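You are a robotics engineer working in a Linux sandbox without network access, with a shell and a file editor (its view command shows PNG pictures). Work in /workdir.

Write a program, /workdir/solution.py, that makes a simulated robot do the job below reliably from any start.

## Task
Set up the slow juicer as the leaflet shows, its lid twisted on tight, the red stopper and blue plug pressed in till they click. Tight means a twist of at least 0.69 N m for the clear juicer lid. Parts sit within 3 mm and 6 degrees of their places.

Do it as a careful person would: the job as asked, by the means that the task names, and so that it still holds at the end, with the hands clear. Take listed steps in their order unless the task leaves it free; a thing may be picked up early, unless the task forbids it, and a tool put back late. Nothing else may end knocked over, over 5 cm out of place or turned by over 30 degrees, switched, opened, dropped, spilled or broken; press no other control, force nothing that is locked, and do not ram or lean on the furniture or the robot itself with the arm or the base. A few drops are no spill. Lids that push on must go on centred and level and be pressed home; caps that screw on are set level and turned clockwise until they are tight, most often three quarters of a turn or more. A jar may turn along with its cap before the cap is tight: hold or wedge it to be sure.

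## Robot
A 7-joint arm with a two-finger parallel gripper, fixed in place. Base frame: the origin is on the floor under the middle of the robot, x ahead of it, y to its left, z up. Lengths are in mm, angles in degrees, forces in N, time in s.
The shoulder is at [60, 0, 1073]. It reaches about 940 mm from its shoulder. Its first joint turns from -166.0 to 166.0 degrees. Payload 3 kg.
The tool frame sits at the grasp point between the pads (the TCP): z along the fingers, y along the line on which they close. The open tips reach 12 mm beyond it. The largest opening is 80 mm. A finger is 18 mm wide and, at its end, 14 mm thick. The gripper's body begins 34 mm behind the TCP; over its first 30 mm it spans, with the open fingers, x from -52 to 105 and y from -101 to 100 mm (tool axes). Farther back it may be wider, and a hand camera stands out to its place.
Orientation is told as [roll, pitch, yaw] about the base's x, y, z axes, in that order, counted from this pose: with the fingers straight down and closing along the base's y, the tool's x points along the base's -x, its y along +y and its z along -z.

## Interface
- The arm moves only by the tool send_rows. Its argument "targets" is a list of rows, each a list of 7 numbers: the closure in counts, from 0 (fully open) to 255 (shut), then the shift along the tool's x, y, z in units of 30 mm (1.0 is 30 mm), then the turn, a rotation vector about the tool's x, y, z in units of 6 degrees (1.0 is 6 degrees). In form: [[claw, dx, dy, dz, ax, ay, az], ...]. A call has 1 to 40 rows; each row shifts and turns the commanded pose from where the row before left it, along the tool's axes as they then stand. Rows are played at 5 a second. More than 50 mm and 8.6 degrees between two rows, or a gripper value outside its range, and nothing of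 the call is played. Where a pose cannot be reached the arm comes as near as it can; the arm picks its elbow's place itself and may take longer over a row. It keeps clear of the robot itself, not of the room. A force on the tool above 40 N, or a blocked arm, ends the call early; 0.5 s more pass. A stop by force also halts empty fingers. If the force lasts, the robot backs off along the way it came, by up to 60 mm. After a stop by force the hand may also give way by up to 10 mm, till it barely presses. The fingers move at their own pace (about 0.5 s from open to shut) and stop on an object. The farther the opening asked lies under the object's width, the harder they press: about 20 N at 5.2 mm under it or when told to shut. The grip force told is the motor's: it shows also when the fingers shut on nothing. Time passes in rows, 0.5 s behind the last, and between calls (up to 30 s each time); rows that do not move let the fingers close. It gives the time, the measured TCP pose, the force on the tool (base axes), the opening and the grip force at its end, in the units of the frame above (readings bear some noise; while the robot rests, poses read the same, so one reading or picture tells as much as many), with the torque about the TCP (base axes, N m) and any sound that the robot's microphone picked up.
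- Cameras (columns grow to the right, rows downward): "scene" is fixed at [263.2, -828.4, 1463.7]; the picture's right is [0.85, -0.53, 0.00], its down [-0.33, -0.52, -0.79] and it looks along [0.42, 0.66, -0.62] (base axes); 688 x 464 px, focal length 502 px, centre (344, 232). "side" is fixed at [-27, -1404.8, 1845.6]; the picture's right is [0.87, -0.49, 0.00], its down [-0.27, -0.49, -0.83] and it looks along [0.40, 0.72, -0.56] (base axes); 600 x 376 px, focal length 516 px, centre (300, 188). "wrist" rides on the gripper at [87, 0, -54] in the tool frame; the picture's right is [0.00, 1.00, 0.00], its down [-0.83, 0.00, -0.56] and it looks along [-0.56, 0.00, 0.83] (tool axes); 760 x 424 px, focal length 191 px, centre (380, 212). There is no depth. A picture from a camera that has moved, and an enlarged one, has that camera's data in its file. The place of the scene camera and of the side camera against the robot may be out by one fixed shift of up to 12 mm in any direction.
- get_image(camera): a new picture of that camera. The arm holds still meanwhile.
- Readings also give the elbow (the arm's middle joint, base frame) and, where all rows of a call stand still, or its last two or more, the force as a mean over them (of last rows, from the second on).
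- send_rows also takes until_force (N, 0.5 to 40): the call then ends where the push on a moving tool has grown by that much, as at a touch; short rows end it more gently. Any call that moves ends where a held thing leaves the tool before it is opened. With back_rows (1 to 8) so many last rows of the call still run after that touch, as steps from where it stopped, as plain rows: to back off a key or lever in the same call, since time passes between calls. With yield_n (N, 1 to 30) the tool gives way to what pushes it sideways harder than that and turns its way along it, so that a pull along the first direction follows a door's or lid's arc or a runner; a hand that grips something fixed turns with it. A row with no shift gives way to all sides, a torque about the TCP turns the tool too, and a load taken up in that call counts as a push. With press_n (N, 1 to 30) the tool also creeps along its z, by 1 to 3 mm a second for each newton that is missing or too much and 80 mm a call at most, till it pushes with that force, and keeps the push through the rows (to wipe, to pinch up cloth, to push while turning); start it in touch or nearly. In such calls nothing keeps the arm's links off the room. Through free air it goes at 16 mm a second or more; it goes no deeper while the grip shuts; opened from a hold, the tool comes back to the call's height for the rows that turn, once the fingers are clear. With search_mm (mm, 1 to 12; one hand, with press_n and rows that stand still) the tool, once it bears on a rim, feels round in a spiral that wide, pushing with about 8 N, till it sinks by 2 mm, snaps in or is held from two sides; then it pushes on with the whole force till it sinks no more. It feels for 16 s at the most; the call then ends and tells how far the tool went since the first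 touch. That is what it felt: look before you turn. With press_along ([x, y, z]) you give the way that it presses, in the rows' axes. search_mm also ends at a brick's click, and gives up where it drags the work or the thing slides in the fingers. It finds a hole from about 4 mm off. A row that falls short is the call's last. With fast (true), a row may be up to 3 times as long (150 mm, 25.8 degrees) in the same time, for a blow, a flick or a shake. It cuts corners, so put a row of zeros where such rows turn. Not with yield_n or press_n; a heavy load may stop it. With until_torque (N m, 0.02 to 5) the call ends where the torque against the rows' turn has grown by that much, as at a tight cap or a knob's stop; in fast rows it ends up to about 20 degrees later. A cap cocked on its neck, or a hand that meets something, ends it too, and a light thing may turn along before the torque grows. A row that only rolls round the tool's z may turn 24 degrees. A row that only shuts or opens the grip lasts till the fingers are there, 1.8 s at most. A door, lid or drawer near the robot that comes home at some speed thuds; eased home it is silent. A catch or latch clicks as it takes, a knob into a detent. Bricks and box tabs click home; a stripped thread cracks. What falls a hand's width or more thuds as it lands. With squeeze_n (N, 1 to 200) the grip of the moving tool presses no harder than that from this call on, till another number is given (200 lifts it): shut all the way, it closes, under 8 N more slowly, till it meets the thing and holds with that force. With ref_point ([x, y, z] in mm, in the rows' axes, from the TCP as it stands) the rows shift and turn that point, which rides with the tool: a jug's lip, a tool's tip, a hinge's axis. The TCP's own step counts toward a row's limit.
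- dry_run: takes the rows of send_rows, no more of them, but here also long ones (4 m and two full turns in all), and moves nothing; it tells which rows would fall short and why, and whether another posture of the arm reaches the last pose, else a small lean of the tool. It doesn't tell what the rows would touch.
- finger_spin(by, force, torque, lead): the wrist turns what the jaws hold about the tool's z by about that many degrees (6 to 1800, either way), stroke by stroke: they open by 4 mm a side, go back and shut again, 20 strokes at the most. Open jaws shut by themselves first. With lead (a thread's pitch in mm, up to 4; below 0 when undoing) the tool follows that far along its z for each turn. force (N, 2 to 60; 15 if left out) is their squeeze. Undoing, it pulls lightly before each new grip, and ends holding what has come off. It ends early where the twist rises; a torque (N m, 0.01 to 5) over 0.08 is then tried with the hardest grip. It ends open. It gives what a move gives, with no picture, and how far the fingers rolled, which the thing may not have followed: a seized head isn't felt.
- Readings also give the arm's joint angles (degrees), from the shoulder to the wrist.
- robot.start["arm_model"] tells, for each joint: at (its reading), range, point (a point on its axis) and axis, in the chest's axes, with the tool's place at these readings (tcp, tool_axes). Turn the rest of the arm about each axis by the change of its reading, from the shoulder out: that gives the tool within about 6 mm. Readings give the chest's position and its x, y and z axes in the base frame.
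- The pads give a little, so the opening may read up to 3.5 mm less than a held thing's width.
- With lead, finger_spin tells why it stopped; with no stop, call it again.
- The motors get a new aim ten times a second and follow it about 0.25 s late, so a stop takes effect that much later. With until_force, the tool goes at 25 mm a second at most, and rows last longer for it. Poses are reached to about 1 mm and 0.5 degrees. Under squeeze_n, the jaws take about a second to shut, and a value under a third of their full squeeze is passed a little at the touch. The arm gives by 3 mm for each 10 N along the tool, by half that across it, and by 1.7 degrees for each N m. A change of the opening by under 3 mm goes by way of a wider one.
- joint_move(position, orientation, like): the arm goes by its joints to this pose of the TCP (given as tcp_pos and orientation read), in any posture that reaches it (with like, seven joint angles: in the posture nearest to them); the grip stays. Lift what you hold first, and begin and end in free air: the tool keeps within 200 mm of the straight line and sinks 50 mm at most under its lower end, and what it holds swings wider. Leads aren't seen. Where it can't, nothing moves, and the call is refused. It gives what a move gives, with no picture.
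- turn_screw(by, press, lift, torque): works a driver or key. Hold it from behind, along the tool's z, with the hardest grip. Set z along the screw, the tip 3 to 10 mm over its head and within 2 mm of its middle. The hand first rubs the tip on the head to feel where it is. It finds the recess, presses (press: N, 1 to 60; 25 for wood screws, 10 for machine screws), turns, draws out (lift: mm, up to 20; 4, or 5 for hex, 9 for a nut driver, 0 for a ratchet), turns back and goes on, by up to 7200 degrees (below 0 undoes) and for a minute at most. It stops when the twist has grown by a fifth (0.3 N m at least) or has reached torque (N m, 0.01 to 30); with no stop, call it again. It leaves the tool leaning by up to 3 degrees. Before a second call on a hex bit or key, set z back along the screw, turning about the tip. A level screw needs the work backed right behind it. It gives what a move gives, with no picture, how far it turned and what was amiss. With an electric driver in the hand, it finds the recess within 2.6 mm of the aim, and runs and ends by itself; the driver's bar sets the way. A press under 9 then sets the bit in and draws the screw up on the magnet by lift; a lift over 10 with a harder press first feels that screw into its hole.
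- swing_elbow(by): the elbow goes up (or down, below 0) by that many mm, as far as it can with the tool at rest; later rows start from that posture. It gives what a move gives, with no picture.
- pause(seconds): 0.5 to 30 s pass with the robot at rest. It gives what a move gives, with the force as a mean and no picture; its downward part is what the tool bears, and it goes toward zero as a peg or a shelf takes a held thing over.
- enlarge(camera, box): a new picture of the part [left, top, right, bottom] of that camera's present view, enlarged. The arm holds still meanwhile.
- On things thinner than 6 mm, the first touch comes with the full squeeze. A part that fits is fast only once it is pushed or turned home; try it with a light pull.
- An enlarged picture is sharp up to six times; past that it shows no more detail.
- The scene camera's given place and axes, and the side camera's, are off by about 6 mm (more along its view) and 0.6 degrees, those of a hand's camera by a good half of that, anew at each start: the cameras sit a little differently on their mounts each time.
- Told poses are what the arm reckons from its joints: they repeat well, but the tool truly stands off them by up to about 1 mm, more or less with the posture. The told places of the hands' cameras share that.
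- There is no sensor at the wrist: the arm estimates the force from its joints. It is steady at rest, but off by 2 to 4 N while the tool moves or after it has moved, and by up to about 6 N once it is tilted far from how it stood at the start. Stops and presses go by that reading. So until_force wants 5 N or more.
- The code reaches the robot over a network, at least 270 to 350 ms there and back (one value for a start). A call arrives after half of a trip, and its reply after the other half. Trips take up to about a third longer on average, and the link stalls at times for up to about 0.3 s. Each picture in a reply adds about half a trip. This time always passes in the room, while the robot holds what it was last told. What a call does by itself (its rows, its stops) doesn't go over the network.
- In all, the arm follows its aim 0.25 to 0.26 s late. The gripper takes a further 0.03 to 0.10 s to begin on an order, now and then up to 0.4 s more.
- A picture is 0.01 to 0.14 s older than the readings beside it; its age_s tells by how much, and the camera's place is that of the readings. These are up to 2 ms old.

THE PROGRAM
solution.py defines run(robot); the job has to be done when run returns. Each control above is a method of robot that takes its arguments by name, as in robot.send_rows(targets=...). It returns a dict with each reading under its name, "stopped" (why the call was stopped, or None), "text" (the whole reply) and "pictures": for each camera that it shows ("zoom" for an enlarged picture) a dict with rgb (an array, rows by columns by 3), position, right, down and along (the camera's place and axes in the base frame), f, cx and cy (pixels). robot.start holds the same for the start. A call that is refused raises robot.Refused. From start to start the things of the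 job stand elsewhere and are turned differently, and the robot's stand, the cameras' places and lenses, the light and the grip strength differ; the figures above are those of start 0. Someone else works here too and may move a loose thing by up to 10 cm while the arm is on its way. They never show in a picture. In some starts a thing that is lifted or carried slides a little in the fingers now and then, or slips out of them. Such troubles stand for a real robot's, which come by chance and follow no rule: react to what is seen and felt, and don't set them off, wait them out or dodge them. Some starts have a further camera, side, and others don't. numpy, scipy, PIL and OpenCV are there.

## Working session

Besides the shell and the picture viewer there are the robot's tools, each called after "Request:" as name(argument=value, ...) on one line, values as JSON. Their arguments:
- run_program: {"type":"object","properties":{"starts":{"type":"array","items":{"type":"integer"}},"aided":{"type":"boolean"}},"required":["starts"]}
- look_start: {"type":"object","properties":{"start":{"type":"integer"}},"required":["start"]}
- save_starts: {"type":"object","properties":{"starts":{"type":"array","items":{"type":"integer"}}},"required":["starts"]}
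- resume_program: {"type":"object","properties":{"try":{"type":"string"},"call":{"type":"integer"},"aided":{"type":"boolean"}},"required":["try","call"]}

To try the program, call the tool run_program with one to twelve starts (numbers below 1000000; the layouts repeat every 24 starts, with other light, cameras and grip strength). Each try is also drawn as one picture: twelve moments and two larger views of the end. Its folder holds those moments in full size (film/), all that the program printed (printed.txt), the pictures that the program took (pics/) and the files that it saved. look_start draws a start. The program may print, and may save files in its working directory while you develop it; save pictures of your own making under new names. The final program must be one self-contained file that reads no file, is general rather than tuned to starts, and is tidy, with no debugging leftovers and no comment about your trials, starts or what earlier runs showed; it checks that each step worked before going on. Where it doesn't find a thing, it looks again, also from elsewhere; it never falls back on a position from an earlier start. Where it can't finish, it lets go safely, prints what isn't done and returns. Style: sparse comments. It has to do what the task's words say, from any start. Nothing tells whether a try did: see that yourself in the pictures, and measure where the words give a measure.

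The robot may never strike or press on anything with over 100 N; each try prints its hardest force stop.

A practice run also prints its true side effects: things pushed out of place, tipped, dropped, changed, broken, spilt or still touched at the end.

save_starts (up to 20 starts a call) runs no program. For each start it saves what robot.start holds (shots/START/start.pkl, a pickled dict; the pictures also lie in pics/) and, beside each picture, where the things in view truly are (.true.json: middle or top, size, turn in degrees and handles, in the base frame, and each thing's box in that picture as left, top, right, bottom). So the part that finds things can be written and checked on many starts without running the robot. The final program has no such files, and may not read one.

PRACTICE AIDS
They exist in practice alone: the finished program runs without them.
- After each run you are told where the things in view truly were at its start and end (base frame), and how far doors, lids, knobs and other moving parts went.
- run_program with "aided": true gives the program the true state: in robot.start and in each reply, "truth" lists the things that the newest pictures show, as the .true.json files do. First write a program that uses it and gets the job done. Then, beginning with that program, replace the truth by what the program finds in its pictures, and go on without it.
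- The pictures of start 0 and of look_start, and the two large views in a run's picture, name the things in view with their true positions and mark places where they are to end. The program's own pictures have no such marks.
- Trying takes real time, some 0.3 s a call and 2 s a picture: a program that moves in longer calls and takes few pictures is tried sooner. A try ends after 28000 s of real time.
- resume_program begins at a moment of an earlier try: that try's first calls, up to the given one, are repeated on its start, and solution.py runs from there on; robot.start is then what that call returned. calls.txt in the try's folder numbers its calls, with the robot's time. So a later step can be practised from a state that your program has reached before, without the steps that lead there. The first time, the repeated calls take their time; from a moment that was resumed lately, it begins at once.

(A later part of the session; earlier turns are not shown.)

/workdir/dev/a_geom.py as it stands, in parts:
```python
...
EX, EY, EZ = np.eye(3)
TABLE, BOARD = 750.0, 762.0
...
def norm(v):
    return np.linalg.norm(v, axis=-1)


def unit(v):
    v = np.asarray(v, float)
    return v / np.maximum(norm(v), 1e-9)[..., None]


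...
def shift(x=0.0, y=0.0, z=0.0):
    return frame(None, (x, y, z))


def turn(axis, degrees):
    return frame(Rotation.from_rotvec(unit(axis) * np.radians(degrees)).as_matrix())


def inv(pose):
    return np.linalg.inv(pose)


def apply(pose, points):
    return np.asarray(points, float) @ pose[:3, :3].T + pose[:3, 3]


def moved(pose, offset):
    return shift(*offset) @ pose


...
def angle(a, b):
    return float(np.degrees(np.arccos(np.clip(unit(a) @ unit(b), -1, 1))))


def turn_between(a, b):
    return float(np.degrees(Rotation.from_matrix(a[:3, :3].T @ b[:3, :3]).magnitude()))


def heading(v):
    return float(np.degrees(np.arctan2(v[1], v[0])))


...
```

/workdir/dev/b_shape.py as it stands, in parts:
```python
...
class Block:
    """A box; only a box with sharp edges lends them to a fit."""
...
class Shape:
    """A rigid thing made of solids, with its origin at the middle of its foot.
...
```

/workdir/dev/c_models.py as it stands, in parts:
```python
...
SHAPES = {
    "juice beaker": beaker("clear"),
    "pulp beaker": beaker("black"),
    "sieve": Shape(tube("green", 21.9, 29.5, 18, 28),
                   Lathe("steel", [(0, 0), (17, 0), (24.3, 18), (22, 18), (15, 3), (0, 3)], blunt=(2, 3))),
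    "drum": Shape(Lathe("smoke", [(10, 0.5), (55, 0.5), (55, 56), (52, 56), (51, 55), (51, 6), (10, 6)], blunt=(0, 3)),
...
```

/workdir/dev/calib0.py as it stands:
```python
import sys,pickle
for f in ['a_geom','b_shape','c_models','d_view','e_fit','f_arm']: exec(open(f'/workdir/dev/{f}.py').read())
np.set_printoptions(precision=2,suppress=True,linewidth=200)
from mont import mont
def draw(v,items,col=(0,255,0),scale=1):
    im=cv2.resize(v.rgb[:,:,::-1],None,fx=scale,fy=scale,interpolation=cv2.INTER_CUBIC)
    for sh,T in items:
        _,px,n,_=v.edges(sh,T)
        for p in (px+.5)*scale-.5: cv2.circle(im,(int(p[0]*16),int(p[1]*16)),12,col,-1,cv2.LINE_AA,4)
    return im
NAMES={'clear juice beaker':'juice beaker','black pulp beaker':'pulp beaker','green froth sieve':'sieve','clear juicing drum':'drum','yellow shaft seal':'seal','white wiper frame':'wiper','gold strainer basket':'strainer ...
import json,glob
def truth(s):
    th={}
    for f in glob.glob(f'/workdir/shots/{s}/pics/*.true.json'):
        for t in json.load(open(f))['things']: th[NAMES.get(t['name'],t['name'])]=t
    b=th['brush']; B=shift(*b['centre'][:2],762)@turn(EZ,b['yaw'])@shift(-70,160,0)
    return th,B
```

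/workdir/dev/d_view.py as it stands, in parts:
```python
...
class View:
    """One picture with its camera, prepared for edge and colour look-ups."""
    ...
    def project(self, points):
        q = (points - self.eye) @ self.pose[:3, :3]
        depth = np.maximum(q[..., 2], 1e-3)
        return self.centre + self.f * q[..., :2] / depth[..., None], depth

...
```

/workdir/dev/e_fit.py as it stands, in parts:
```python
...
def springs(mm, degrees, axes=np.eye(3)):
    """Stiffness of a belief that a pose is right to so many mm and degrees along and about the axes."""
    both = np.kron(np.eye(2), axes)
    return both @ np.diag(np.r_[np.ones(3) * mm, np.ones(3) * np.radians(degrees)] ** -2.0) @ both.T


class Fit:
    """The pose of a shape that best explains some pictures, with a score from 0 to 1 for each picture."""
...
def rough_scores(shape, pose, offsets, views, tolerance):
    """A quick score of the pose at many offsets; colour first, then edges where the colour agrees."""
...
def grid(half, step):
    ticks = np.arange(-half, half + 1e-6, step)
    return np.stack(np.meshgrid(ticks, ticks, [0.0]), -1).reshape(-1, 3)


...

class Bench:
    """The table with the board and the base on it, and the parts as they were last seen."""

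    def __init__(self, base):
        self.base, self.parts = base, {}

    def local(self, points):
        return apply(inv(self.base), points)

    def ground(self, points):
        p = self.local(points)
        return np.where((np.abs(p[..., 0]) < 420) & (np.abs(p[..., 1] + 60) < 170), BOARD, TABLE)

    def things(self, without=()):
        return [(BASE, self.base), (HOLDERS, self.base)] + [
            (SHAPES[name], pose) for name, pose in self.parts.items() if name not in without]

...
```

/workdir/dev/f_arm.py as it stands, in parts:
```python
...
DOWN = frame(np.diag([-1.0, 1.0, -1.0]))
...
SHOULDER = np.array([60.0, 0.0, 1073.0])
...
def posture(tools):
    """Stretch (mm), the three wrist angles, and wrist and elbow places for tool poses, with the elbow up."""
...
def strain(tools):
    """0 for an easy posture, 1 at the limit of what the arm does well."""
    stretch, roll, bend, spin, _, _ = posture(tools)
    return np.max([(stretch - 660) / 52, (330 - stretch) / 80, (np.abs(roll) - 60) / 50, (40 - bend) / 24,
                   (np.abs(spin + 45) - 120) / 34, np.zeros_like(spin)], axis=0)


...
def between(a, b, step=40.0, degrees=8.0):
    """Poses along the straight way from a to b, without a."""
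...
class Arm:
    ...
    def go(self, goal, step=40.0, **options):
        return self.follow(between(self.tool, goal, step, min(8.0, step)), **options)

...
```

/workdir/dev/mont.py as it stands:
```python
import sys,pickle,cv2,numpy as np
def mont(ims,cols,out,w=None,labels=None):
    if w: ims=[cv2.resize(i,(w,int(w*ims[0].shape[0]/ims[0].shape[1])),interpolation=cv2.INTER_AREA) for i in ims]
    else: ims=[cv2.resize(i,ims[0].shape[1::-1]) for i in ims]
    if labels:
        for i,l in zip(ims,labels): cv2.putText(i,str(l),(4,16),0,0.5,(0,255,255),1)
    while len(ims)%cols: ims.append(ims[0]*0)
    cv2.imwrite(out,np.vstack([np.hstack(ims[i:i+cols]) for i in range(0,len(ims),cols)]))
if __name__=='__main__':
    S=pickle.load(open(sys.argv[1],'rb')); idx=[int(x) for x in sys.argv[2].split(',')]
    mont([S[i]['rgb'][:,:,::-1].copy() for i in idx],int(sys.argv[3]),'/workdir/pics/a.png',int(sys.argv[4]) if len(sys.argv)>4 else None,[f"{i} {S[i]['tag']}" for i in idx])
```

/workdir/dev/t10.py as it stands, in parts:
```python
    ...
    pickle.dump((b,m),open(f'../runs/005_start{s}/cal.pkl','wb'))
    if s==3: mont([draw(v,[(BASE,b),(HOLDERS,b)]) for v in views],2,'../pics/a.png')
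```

View /workdir/pics/a1.png

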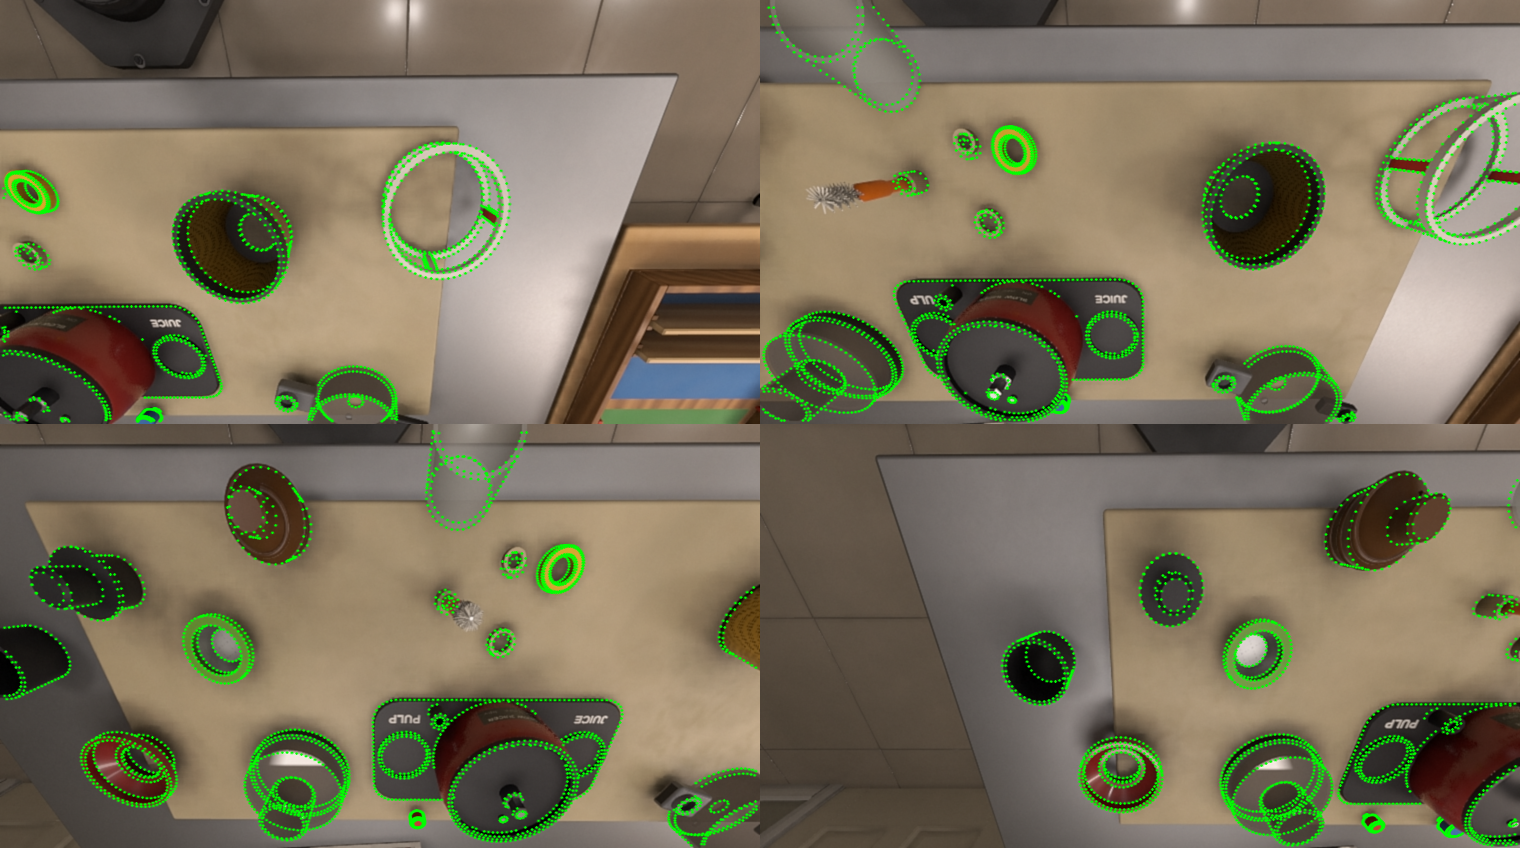

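```bash
cd /workdir/dev; cat > g_plan.py <<'E'
# ---------------------------------------------------------------- grips and clearance

class Part:
    """How a part is held and where it goes.

    It is gripped at a radius and height of its own frame, where it is width wide, that point lying one of
    depths ahead of the TCP. It sits at seat in the frame of its host and first meets that entry mm higher.
    """

    def __init__(self, radius, height, width, depths, host, seat, entry):
        self.radius, self.height, self.width, self.depths = radius, height, width, depths
        self.host, self.seat, self.entry = host, shift(*seat), entry


PARTS = {
    "juice beaker": Part(0, 47, 57, (2,), "base", (-101, 0, 6), 6),
    "pulp beaker": Part(0, 47, 57, (2,), "base", (101, 0, 6), 6),
    "sieve": Part(0, 24, 59, (5, 7.5, 10), "juice beaker", (0, 0, 40), 18),
    "drum": Part(53, 44, 4, (2,), "base", (0, 0, 80), 36),
    "stopper": Part(0, 18, 18, (4, 6.5, 9), "drum", (-88, 0, 34), 8),
    "plug": Part(0, 18, 24, (4, 6.5, 9), "drum", (86, 0, 34), 8),
    "seal": Part(0, 10, 34, (6, 8, 10), "base", (0, 0, 86), 50),
    "wiper": Part(47.2, 59, 5.3, (4.5, 7.5), "drum", (0, 0, 6), 50),
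    "strainer": Part(41.8, 71, 3.8, (6.5, 9), "drum", (0, 0, 6), 64),
    "auger": Part(0, 77, 24, (2,), "base", (0, 0, 92), 70),
    "lid": Part(0, 82, 48, (2,), "drum", (0, 0, 42), 54),
    "hopper": Part(43.9, 37, 4, (6.5, 9), "lid", (0, 0, 82), 14),
    "pusher": Part(0, 68, 26, (2,), "hopper", (0, 0, -20.5), 62),
    "brush": Part(0, 66, 12, (2,), "base", (68, -54, 6), 26),
}
SPINS = np.array([turn(EZ, a) for a in range(0, 360, 10)])


def hand_boxes(opening):
    """Low and high corners of the hand's boxes on its +y side: finger, then body, camera and wrist."""
    y = opening / 2
    return np.array([[(-9, y, -7), (9, y + 14, 12)], [(-10, y, -21), (10, y + 20, -7)],
                     [(-11, y, -34), (11, y + 26, -21)], [(-24, 0, -60), (24, 101, -34)],
                     [(-32, 0, -130), (32, 103, -60)], [(73, 0, -85), (110, 17, -36)],
                     [(-54, 0, -100), (90, 17, -52)], [(-48, 0, -290), (48, 48, -130)]], float)


def hand_shape(opening):
    return Shape(*(Block(None, low * [1, side, 1], high * [1, side, 1])
                   for low, high in hand_boxes(opening)[:4] for side in (-1, 1)), step=30)


def box_gaps(boxes, poses, points):
    """For each pose and box, the distance to the nearest point; the boxes are mirrored in y."""
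    gaps = np.full((len(poses), len(boxes)), 99.0)
    if len(points):
        local = ((points - poses[:, None, :3, 3]) @ poses[:, :3, :3]).astype(np.float32)
        x, y, z = local[..., 0], np.abs(local[..., 1]), local[..., 2]
        for k, (low, high) in enumerate(boxes.astype(np.float32)):
            outside = [np.maximum(np.maximum(a - c, c - b), 0) ** 2 for a, b, c in zip(low, high, (x, y, z))]
            gaps[:, k] = np.sqrt(sum(outside).min(1))
    return gaps


class Room:
    """The free space round the things on the bench."""

    def __init__(self, bench, without=()):
        self.bench = bench
        self.points = np.vstack([apply(pose, shape.cloud) for shape, pose in bench.things(without)])

    def near(self, spots, reach):
        low, high = spots.reshape(-1, 3).min(0) - reach, spots.reshape(-1, 3).max(0) + reach
        return self.points[((self.points > low) & (self.points < high)).all(1)]

    def headroom(self, points):
        """Distance of points from the board and the table, and from the space where the leaflet may stand."""
        x, y, z = np.moveaxis(self.bench.local(points), -1, 0)
        board = np.max([np.abs(x) - 420, np.abs(y + 60) - 170, z], axis=0)
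        leaflet = np.max([-80 - x, x - 500, 175 + 0.4 * z - y, z - 330], axis=0)
        return np.min([board, z + BOARD - TABLE, leaflet], axis=0)

    def gaps(self, tools, opening):
        """Clearance of each of the hand's boxes, and of the arm behind it, for each tool pose."""
        boxes = hand_boxes(opening)
        corners = np.array([[(x, side * y, z) for x in b[:, 0] for y in b[:, 1] for z in b[:, 2] for side in (-1, 1)]
                            for b in boxes])
        corners = np.einsum("nij,bcj->nbci", tools[:, :3, :3], corners) + tools[:, None, None, :3, 3]
        hand = np.minimum(box_gaps(boxes, tools, self.near(corners, 30)), self.headroom(corners).min(2))
        wrist, elbow = posture(tools)[4:]
        links = wrist[:, None] + np.array([0, 0.2, 0.4, 0.6])[:, None] * (elbow - wrist)[:, None]
        arm, points = self.headroom(links).min(1), self.near(links, 110)[::4]
        if len(points):
            arm = np.minimum(arm, norm(links[:, :, None] - points).min((1, 2)))
        return np.c_[hand, arm - 70]

    def cost(self, tools, opening, offsets):
        """The cost of working at each tool pose, passing through the offsets (base axes) from it."""
        path = np.repeat(tools[:, None], offsets.shape[1], 1)
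        path[..., :3, 3] += offsets
        effort = strain(path).max(1)
        cost = np.where(effort < 1, 3 * effort ** 2, np.inf)
        cost += (np.degrees(np.arccos(np.clip(-tools[:, 2, 2], -1, 1))) / 45) ** 2
        alive = np.flatnonzero((effort < 1) & (tools[:, 2, 2] < -0.25))
        cost[np.setdiff1d(np.arange(len(tools)), alive)] = np.inf
        if len(alive):
            gaps = self.gaps(path[alive].reshape(-1, 4, 4), opening).reshape(len(alive), offsets.shape[1], -1).min(1)
            crowding = (2 * np.exp(-gaps / [2, 3, 3, 6, 8, 8, 8, 10, 15])).sum(1)
            cost[alive] += np.where((gaps > [0.6, 1, 1, 1.5, 3, 3, 3, 5, 5]).all(1), crowding, np.inf)
        return cost


def ways_in(tools):
    """Offsets that the hand passes when it comes along its fingers and leaves upward."""
    return np.stack([-back * tools[:, :3, 2] + up * EZ for back, up in ((0, 0), (22, 0), (45, 0), (0, 35))], 1)


def holds(name):
    """Tool poses in the part's frame that can hold it, with their costs, cheapest first."""
    part, found = PARTS[name], []
    for flip in (0, 180) if part.radius else (0,):
        for lean in (0, 10, -10, 20, -20, 32, -32, 45, -45, 60, -60, 80, -80, 100, -100, 125, -125, 150, -150, 180):
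            for depth in part.depths:
                hold = shift(0, part.radius, part.height) @ DOWN @ turn(EZ, flip) @ turn(EY, lean) @ shift(z=-depth)
                gaps = box_gaps(hand_boxes(part.width + 8), hold[None], SHAPES[name].cloud)[0]
                if gaps[0] > 0.4 and gaps[1:3].min() > 1 and gaps[3:].min() > 4:
                    found.append((min(abs(lean) / 25, 3) + 0.3 * (depth - part.depths[0]), hold))
    return sorted(found, key=lambda h: h[0])


class Plan:
    """A hold on a part, the opening to come with, and the pose in which the part is to be let go."""

    def __init__(self, cost, hold, opening, goal):
        self.cost, self.hold, self.opening, self.goal = cost, hold, opening, goal


def plan_move(name, pose, goals, room, period=0, entry=0):
    """The best plan for taking a part from a pose to one of the goals; period 0 leaves its spin there free."""
    part, best = PARTS[name], None
    for own, hold in holds(name):
        if best and own > best.cost:
            break
        picks = pose @ SPINS @ hold
        openings = min(part.width + 18, 80), part.width + 8
        taking = np.array([room.cost(picks, opening, ways_in(picks)) + 1.5 * k for k, opening in enumerate(openings)])
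        if own + taking.min() >= (best.cost if best else np.inf):
            continue
        for goal in goals:
            drops = goal @ SPINS @ hold
            rise = np.tile([0, 0, entry + 15], (len(drops), 1, 1))
            leaving = room.cost(drops, part.width + 8, np.concatenate([ways_in(drops), rise], 1))
            for k in range(0, len(SPINS), period // 10 or 1):
                total = own + taking + np.roll(leaving, -k)
                wide, spin = np.unravel_index(total.argmin(), total.shape)
                if total[wide, spin] < (best.cost if best else np.inf):
                    best = Plan(total[wide, spin], SPINS[spin] @ hold, openings[wide], goal @ SPINS[k])
    return best


def within_reach(tool):
    """The pose, drawn toward or away from the shoulder until the arm holds it with ease."""
    for _ in range(40):
        stretch, _, bend, _, _, _ = posture(tool)
        if 280 < stretch < 702 and bend > 22:
            break
        tool = moved(tool, (-8 if stretch >= 702 else 8) * unit((tool[:3, 3] - SHOULDER) * [1, 1, 0]))
    return tool


def plan_route(start, goal, room, opening, load=None):
    """Poses that rise, cross above everything and sink to the goal; load is a held shape and its pose in the hand."""
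    best, level = None, max(start[2, 3], goal[2, 3])
    for height in level + np.arange(0, 300, 25):
        a, b = (within_reach(moved(p, (height - p[2, 3]) * EZ)) if height > p[2, 3] else p for p in (start, goal))
        crossing = np.array([a, *between(a, b)])
        crossing[1:-1] = np.reshape([within_reach(p) for p in crossing[1:-1]], (-1, 4, 4))
        gap = room.gaps(crossing, opening).min()
        if load:
            shape, pose = load
            low, high = shape.hull.min(0), shape.hull.max(0)
            box = np.array([[low * [1, 0, 1], high]])
            carried = crossing @ pose
            gap = min(gap, box_gaps(box, carried, room.near(carried[:, :3, 3], 2 * shape.size + 30)).min(),
                      min(room.headroom(apply(p, shape.hull)).min() for p in carried))
        if best is None or gap > best[0] + 3:
            best = gap, crossing
        if gap > 25:
            break
    path = [start]
    for pose in [*best[1], goal]:
        if norm(pose[:3, 3] - path[-1][:3, 3]) > 0.01 or turn_between(pose, path[-1]) > 0.01:
            path += between(path[-1], pose, 45.0, 8.4)
    return path[1:]


E
cat > t14.py <<'E'
from calib0 import *
exec(open('g_plan.py').read())
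import time,sys
def guess(name,t,B):
    sh=SHAPES[name]; T=turn(EZ,t['yaw']); best=None
    tilt=t.get('tilt',0)
    for a in (range(0,360,10) if tilt>3 else [0]):
        P=turn(EZ,a)@turn(EY,tilt)@turn(EZ,-a)@T; c=apply(P,sh.hull); P=moved(P,t['centre']-(c.min(0)+c.max(0))/2)
        c=apply(P,sh.cloud); e=abs((c[:,2]-Bench(B).ground(c)).min())
        if best is None or e<best[0]: best=e,P
    P=best[1]; c=apply(P,sh.cloud)
    return moved(P,-(c[:,2]-Bench(B).ground(c)).min()*EZ) if name!='brush' else B@shift(70,-160,0)
for s in map(int,sys.argv[1:]):
    th,B=truth(s); bench=Bench(B); o=[]; t0=time.time()
    for n in PARTS:
        if n in th: bench.parts[n]=guess(n,th[n],B)
    for n,p in PARTS.items():
        seat=(B if p.host=='base' else bench.parts[p.host])@p.seat
        if n in bench.parts:
            pl=plan_move(n,bench.parts[n],[seat],Room(bench,[n]),SHAPES[n].period,p.entry)
            o.append(f"{n[:6]}:"+('NONE' if pl is None else f"{pl.cost:.1f}/{angle(pl.hold[:3,2],-EZ):.0f}"))
        bench.parts[n]=seat
    print(s,' '.join(o),round(time.time()-t0))
E
python3 t14.py 0 1 2 3 4 5 6 7 8 9 & python3 t14.py 10 11 12 13 14 15 16 17 18 19; wait
```

```text
10 juice :1.5/0 pulp b:1.1/10 sieve:1.9/20 drum:0.0/0 stoppe:1.0/10 plug:0.9/10 seal:NONE wiper:2.0/10 strain:1.7/10 auger:0.0/0 lid:0.0/0 hopper:0.0/0 pusher:0.1/0 brush:7.1/60 8
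11 juice :1.5/20 pulp b:0.7/0 sieve:0.9/10 drum:1.1/20 stoppe:NONE plug:1.4/10 seal:NONE wiper:1.0/0 strain:1.0/0 auger:0.0/0 lid:0.0/0 hopper:0.0/0 pusher:3.8/32 brush:7.1/60 10
12 juice :1.5/20 pulp b:0.8/0 sieve:0.8/10 drum:NONE stoppe:0.3/0 plug:5.7/20 seal:NONE wiper:1.0/0 strain:1.0/0 auger:1.1/0 lid:0.5/10 hopper:3.2/32 pusher:0.0/0 brush:7.3/60 8
13 juice :1.1/10 pulp b:2.4/0 sieve:0.3/0 drum:4.4/32 stoppe:1.9/0 plug:2.4/20 seal:NONE wiper:1.0/0 strain:1.0/0 auger:0.3/0 lid:1.5/20 hopper:4.4/32 pusher:0.1/0 brush:6.8/60 6
14 juice :1.1/0 pulp b:0.9/0 sieve:0.8/10 drum:0.1/0 stoppe:3.0/32 plug:2.0/10 seal:NONE wiper:1.1/0 strain:1.7/10 auger:0.0/0 lid:0.0/0 hopper:0.2/0 pusher:0.0/0 brush:6.8/60 8
15 juice :1.5/20 pulp b:1.0/10 sieve:1.7/10 drum:0.0/0 stoppe:0.6/0 plug:2.2/0 seal:7.1/0 wiper:1.0/0 strain:1.2/0 auger:1.1/10 lid:0.0/0 hopper:0.3/0 pusher:NONE brush:7.1/60 8
16 juice :4.9/32 pulp b:1.4/10 sieve:1.2/10 drum:3.4/32 stoppe:4.7/10 plug:2.4/20 seal:5.6/0 wiper:1.0/0 strain:1.4/0 auger:0.9/10 lid:0.0/0 hopper:0.0/0 pusher:0.6/10 brush:8.7/60 12
17 juice :1.4/10 pulp b:0.7/0 sieve:0.9/10 drum:0.0/0 stoppe:NONE plug:0.5/0 seal:NONE wiper:1.0/0 strain:1.5/0 auger:0.6/10 lid:0.0/0 hopper:2.0/20 pusher:0.0/0 brush:7.1/60 7
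18 juice :1.4/10 pulp b:0.7/0 sieve:0.7/0 drum:0.1/0 stoppe:1.0/10 plug:NONE seal:6.5/0 wiper:1.1/0 strain:1.0/0 auger:0.4/0 lid:0.8/10 hopper:NONE pusher:8.2/60 brush:7.1/60 6
19 juice :1.4/10 pulp b:1.4/10 sieve:1.7/10 drum:0.1/0 stoppe:6.0/20 plug:2.9/32 seal:NONE wiper:1.0/0 strain:1.0/0 auger:0.9/10 lid:0.1/0 hopper:0.0/0 pusher:0.6/10 brush:9.7/60 9
0 juice :1.3/10 pulp b:1.7/10 sieve:0.3/0 drum:0.0/0 stoppe:2.7/10 plug:2.7/20 seal:8.0/0 wiper:1.0/0 strain:1.1/0 auger:0.4/0 lid:0.0/0 hopper:2.2/20 pusher:0.0/0 brush:7.1/60 9
1 juice :3.2/20 pulp b:1.5/20 sieve:1.4/10 drum:2.9/20 stoppe:3.4/0 plug:NONE seal:6.3/0 wiper:1.0/0 strain:1.0/0 auger:1.1/10 lid:0.1/0 hopper:0.2/0 pusher:0.9/10 brush:NONE 10
2 juice :1.5/20 pulp b:0.8/0 sieve:0.5/0 drum:0.1/0 stoppe:0.3/0 plug:NONE seal:NONE wiper:1.0/0 strain:1.4/0 auger:0.4/0 lid:0.0/0 hopper:0.0/0 pusher:2.1/20 brush:6.8/60 5
3 juice :1.1/10 pulp b:1.1/10 sieve:0.5/0 drum:2.1/20 stoppe:NONE plug:1.1/10 seal:NONE wiper:1.0/0 strain:1.0/0 auger:0.6/10 lid:1.5/20 hopper:4.2/32 pusher:1.6/10 brush:7.2/60 6
4 juice :2.1/10 pulp b:0.8/0 sieve:1.2/10 drum:0.0/0 stoppe:2.9/32 plug:2.5/10 seal:6.5/0 wiper:1.2/0 strain:1.4/0 auger:0.8/10 lid:0.0/0 hopper:0.1/0 pusher:0.0/0 brush:7.1/60 9
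5 juice :1.2/10 pulp b:1.9/20 sieve:0.9/0 drum:3.5/32 stoppe:0.7/0 plug:0.6/0 seal:NONE wiper:1.0/0 strain:1.1/0 auger:0.3/0 lid:0.8/10 hopper:3.0/20 pusher:0.0/0 brush:7.1/60 6
6 juice :0.5/0 pulp b:0.6/0 sieve:12.2/32 drum:0.0/0 stoppe:1.5/20 plug:NONE seal:4.6/0 wiper:1.5/0 strain:1.3/0 auger:0.6/10 lid:0.0/0 hopper:1.4/20 pusher:0.0/0 brush:6.8/60 9
7 juice :1.3/20 pulp b:3.3/20 sieve:0.9/10 drum:0.0/0 stoppe:0.9/0 plug:NONE seal:NONE wiper:1.0/0 strain:1.8/10 auger:0.0/0 lid:0.0/0 hopper:0.0/0 pusher:4.2/32 brush:6.6/60 8
8 juice :1.7/20 pulp b:1.1/10 sieve:0.4/0 drum:0.0/0 stoppe:NONE plug:NONE seal:10.1/0 wiper:1.5/0 strain:1.3/0 auger:0.8/10 lid:0.2/0 hopper:2.2/32 pusher:0.7/10 brush:6.8/60 13
9 juice :1.2/10 pulp b:0.7/0 sieve:1.8/20 drum:0.0/0 stoppe:1.1/10 plug:1.1/10 seal:NONE wiper:1.7/0 strain:1.8/10 auger:0.8/10 lid:0.0/0 hopper:1.1/10 pusher:NONE brush:6.6/60 6
```

```bash
cd /workdir/dev; cat > t15.py <<'E'
exec(open('t14.py').read().split('for s in map')[0])
import matplotlib
E
cat > t15.py <<'E'
exec(open('t14.py').read().split('for s in map')[0])
ims=[]
for s in map(int,sys.argv[1:]):
    th,B=truth(s); bench=Bench(B)
    im=np.full((400,800,3),255,np.uint8); k=0.7
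    def px(p): q=bench.local(p); return np.c_[400+k*q[:,0],170-k*q[:,1]].astype(int)
    cv2.rectangle(im,(int(400-420*k),int(170-110*k)),(int(400+420*k),int(170+230*k)),(150,200,220),1)
    for n in PARTS:
        if n in th: bench.parts[n]=guess(n,th[n],B)
    for sh,P in bench.things():
        for p in px(apply(P,sh.cloud)): cv2.circle(im,tuple(map(int,p)),0,(120,120,120))
    for n,P in bench.parts.items():
        p=px(P[None,:3,3])[0]; cv2.putText(im,n[:7]+(' %.0f'%th[n]['tilt'] if th[n].get('tilt',0)>3 else ''),tuple(map(int,p)),0,0.45,(0,0,255),1)
    c=px(SHOULDER[None])[0]
    for r in (400,800): cv2.circle(im,tuple(map(int,c)),int(r*k),(255,150,0),1)
    cv2.putText(im,str(s),(5,25),0,0.9,(0,0,0),2)
    ims.append(im)
mont(ims,2,'../pics/a.png')
E
python3 t15.py 1 2 3 6 7 8 11 12
```

```text
(no output)
```

View /workdir/pics/a.png

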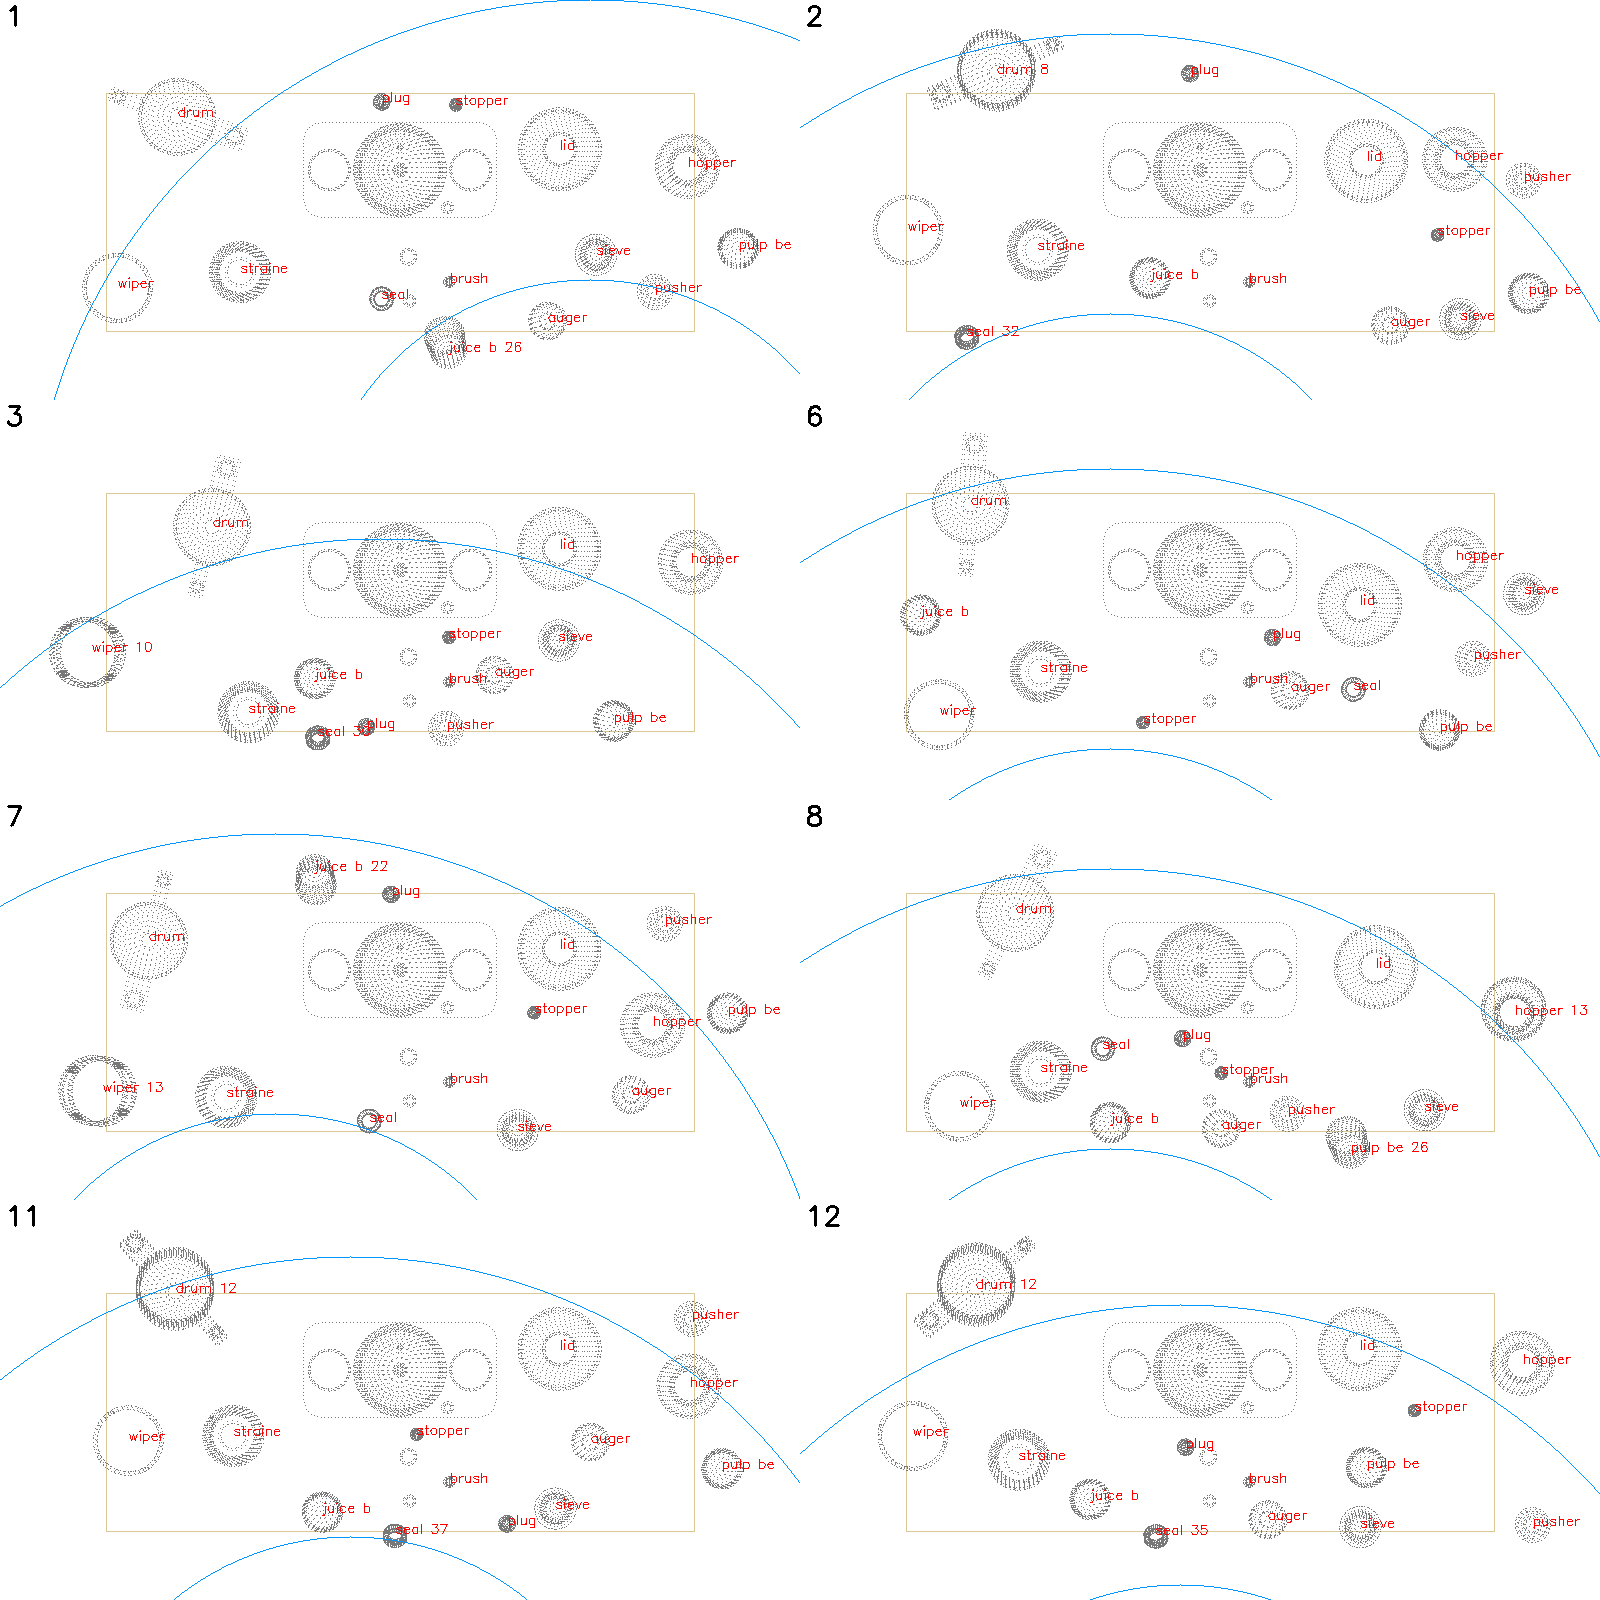

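```bash
cd /workdir/dev; cat > t16.py <<'E'
from calib0 import *
ims=[]
for s in (1,2,7,12):
    d=pickle.load(open(f'../shots/{s}/start.pkl','rb'))['pictures']
    ims.append(d['scene']['rgb'][:,:,::-1].copy()); ims.append(d['wrist']['rgb'][:,:,::-1].copy())
mont(ims,2,'../pics/a.png',760)
E
python3 t16.py
```

```text
(no output)
```

View /workdir/pics/a.png

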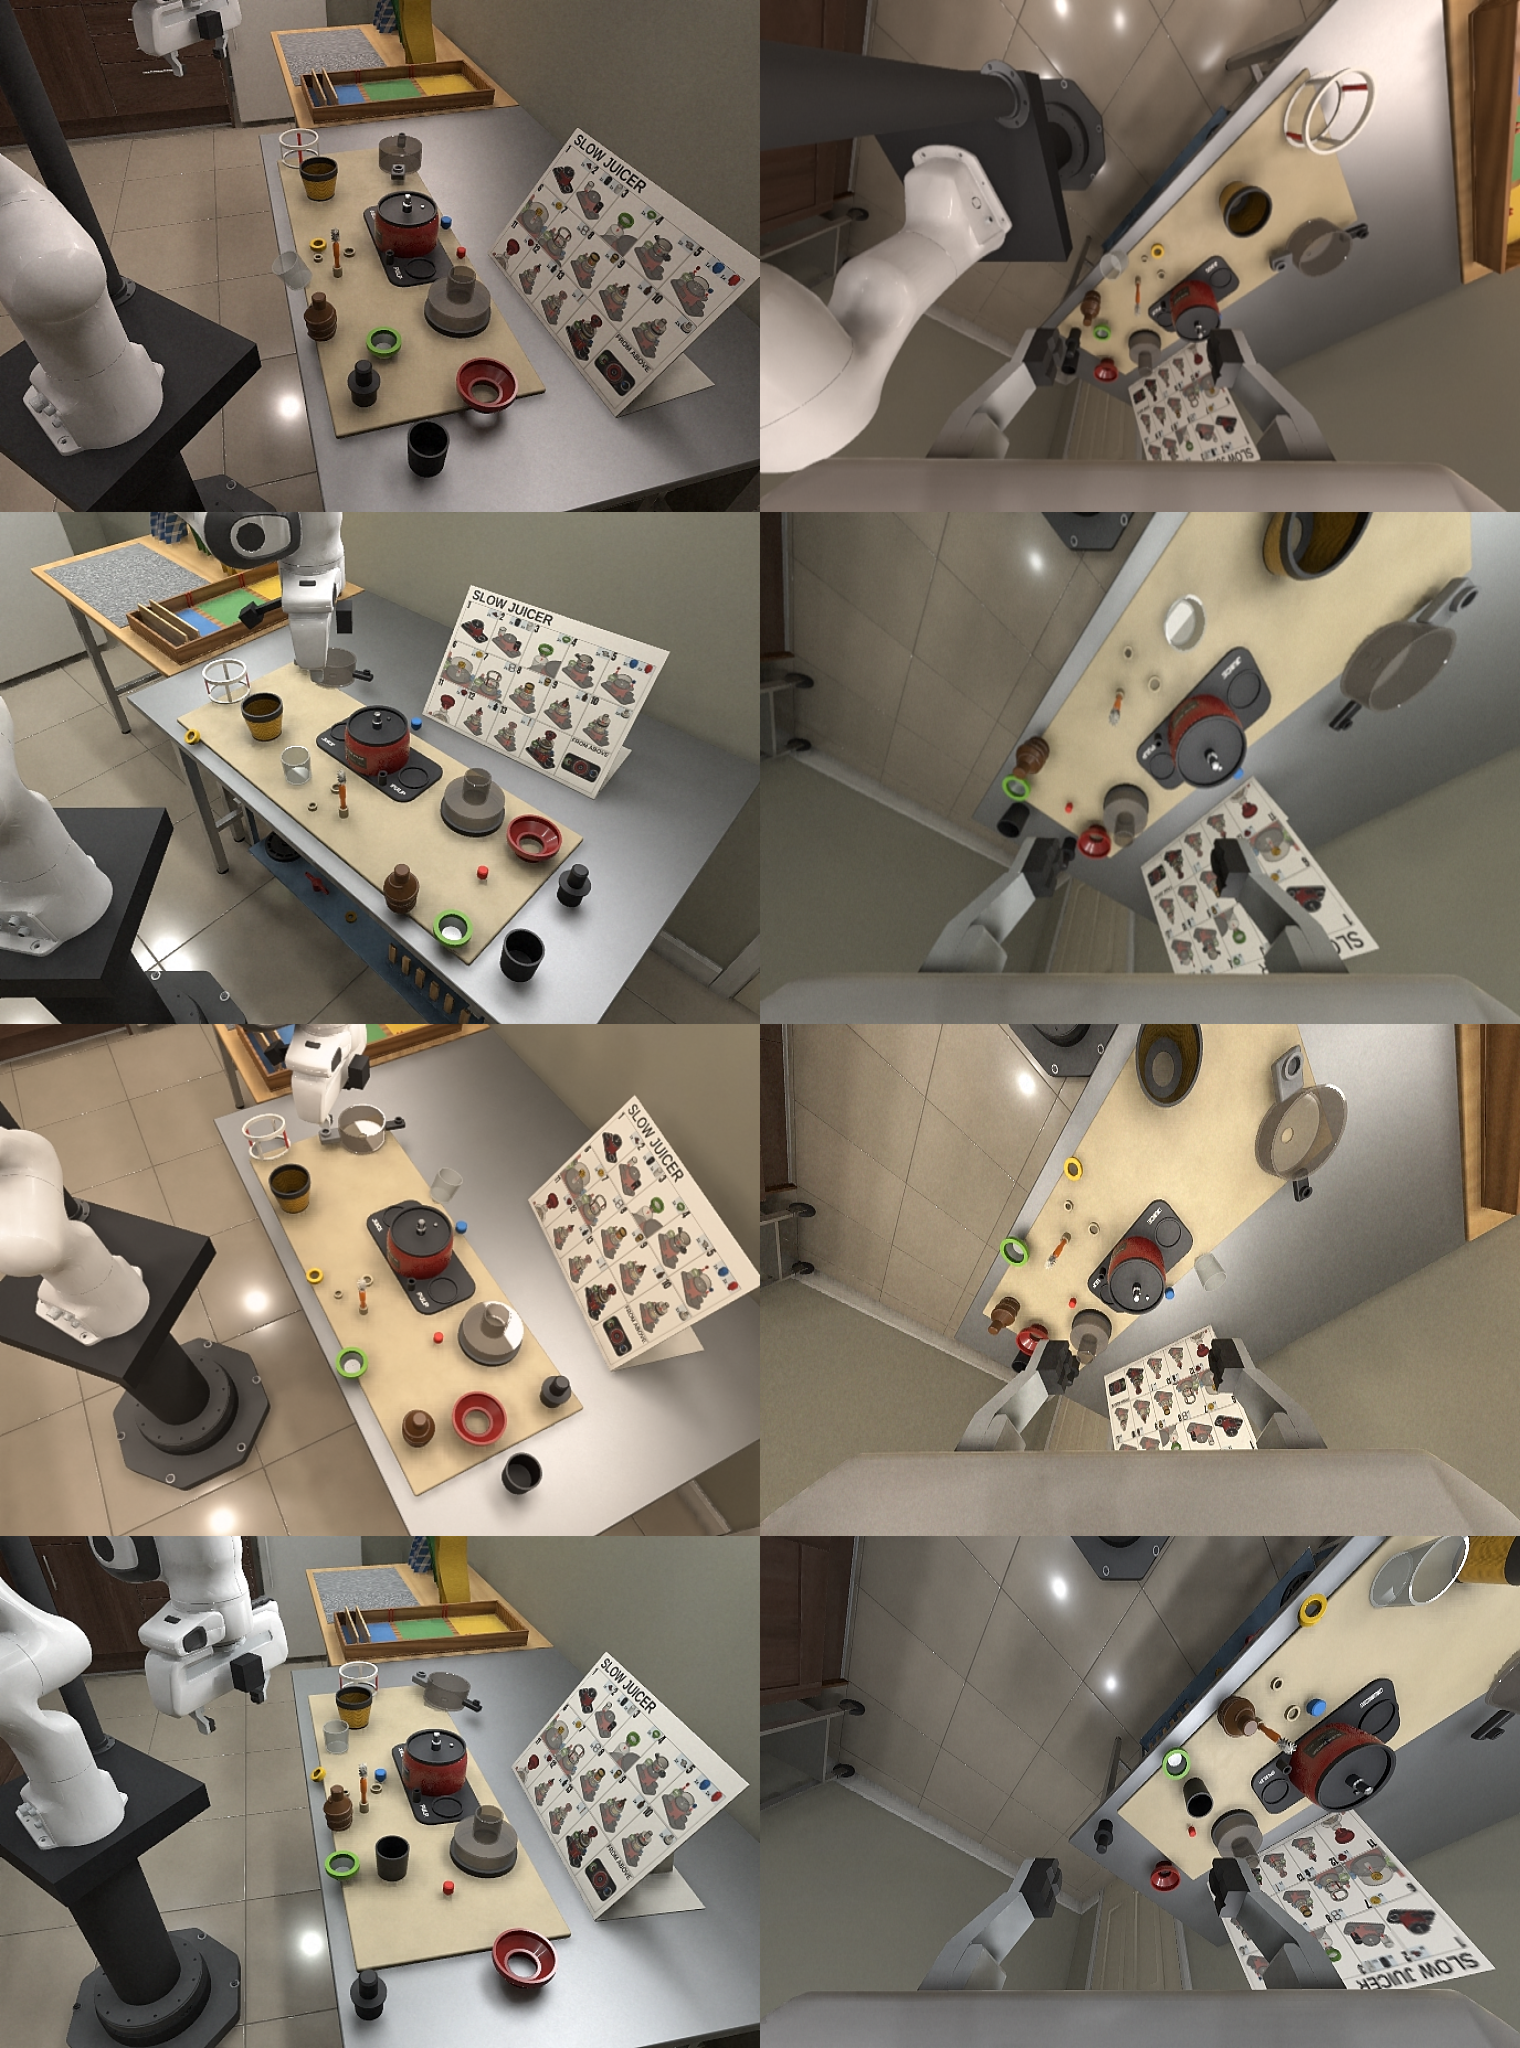

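```bash
cd /workdir/dev; cat > t17.py <<'E'
from calib0 import *
from scipy.optimize import least_squares
C={2:(512,[(470,585),(669,652),(594,797),(423,717)]),7:(1024,[(636,1095),(762,1262),(612,1370),(528,1199)]),12:(1536,[(604,1653),(748,1785),(595,1920),(512,1762)])}
for s,(oy,c) in C.items():
    v=View(pickle.load(open(f'../shots/{s}/start.pkl','rb'))['pictures']['scene']); th,B=truth(s)
    c=(np.array(c)-[0,oy])/1.1047
    def res(p):
        x,y,a,w,h,l=p; T=B@shift(x,y,-12)@turn(EZ,a)@turn(EX,-l)
        return (v.project(apply(T,[(-w/2,0,h),(w/2,0,h),(w/2,0,0),(-w/2,0,0)]))[0]-c).ravel()
    r=least_squares(res,[200,200,0,400,300,25]); print(s,r.x,np.abs(r.fun).max())
E
python3 t17.py
```

```text
2 [177.56 197.59   5.96 415.26 301.14  29.17] 1.1431734633204087
7 [169.54 275.11 -11.27 405.94 316.73  27.29] 5.954683633034904
12 [159.81 170.19  -2.77 435.93 300.73  29.96] 1.6725253747131887
```

```bash
cd /workdir/dev; python3 - <<'E'
s=open('c_models.py').read()
s=s.rstrip('\n')+'''
LEAFLET = Shape(Block("white", (-210, 0, 0), (210, 2, 297), turn(EX, -30), sharp=True), period=360, step=10)


'''
open('c_models.py','w').write(s)
s=open('e_fit.py').read()
s=s.replace('''class Bench:''','''def find_leaflet(base, views):
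    """The leaflet's pose, somewhere behind the board."""
    offsets, options = grid(140, 7), []
    for yaw in range(-21, 22, 3):
        pose = base @ shift(170, 240, TABLE - BOARD) @ turn(EZ, yaw)
        scores = rough_scores(LEAFLET, pose, offsets, views, 6.0)
        options.append((scores.max(), moved(pose, offsets[scores.argmax()])))
    fits = [Fit(LEAFLET, pose, views, 12, springs([30, 30, 0.1], [0.1, 0.1, 10]))
            for _, pose in sorted(options, key=lambda o: -o[0])[:3]]
    return max(fits, key=lambda f: f.score)


class Bench:''')
open('e_fit.py','w').write(s)
E
cat > t18.py <<'E'
from calib0 import *
import time
ims=[];L={}
for s in range(20):
    d=pickle.load(open(f'../shots/{s}/start.pkl','rb'))['pictures']; th,B=truth(s)
    views=[View(p) for p in d.values()]; t=time.time()
    f=find_leaflet(B,views); L[s]=f.pose; q=inv(B)@f.pose
    print(s,round(f.score,2),f.scores,q[:2,3],round(heading(q[:3,0])),round(time.time()-t,1))
    ims.append(draw(views[list(d).index('scene')],[(LEAFLET,f.pose)]))
pickle.dump(L,open('leaf.pkl','wb'))
mont(ims,5,'../pics/a.png',380)
E
python3 t18.py
```

```text
0 0.6 [0.82 0.55 0.49] [261.15 179.05] 11 0.9
1 0.54 [0.73 0.21 0.75] [258.17 185.48] 5 0.9
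2 0.75 [0.84 0.64 0.84] [173.71 193.11] 4 0.9
3 0.73 [0.82 0.73 0.72] [237.47 218.61] 14 0.9
4 0.68 [0.69 0.61 0.81] [158.23 204.48] -12 1.0
5 0.5 [0.41 0.58 0.57] [262.44 197.28] 17 0.9
6 0.64 [0.71 0.51 0.76] [240.93 157.61] 4 0.9
7 0.42 [0.58 0.14 0.58] [180.26 277.97] -13 1.0
8 0.5 [0.69 0.16 0.69] [144.29 267.21] -6 0.9
9 0.55 [0.38 0.45 0.86] [173.65 188.12] 5 0.9
10 0.5 [0.53 0.37 0.66] [200.88 174.79] 4 0.9
11 0.48 [0.46 0.35 0.68] [228.27 229.94] -8 0.9
12 0.57 [0.44 0.53 0.8 ] [188.24 168.43] -3 1.0
13 0.44 [0.2  0.41 0.76] [238.54 172.32] -6 0.9
14 0.68 [0.79 0.55 0.77] [169.99 255.39] -17 0.9
15 0.65 [0.77 0.51 0.74] [180.17 204.52] -1 0.9
16 0.5 [0.88 0.44 0.23] [282.13 142.71] -2 0.9
17 0.69 [0.81 0.69 0.64] [165.55 143.7 ] -6 0.9
18 0.57 [0.66 0.42 0.67] [180.06 224.94] 5 0.9
19 0.68 [0.77 0.61 0.71] [259.75 208.71] 7 1.0
```

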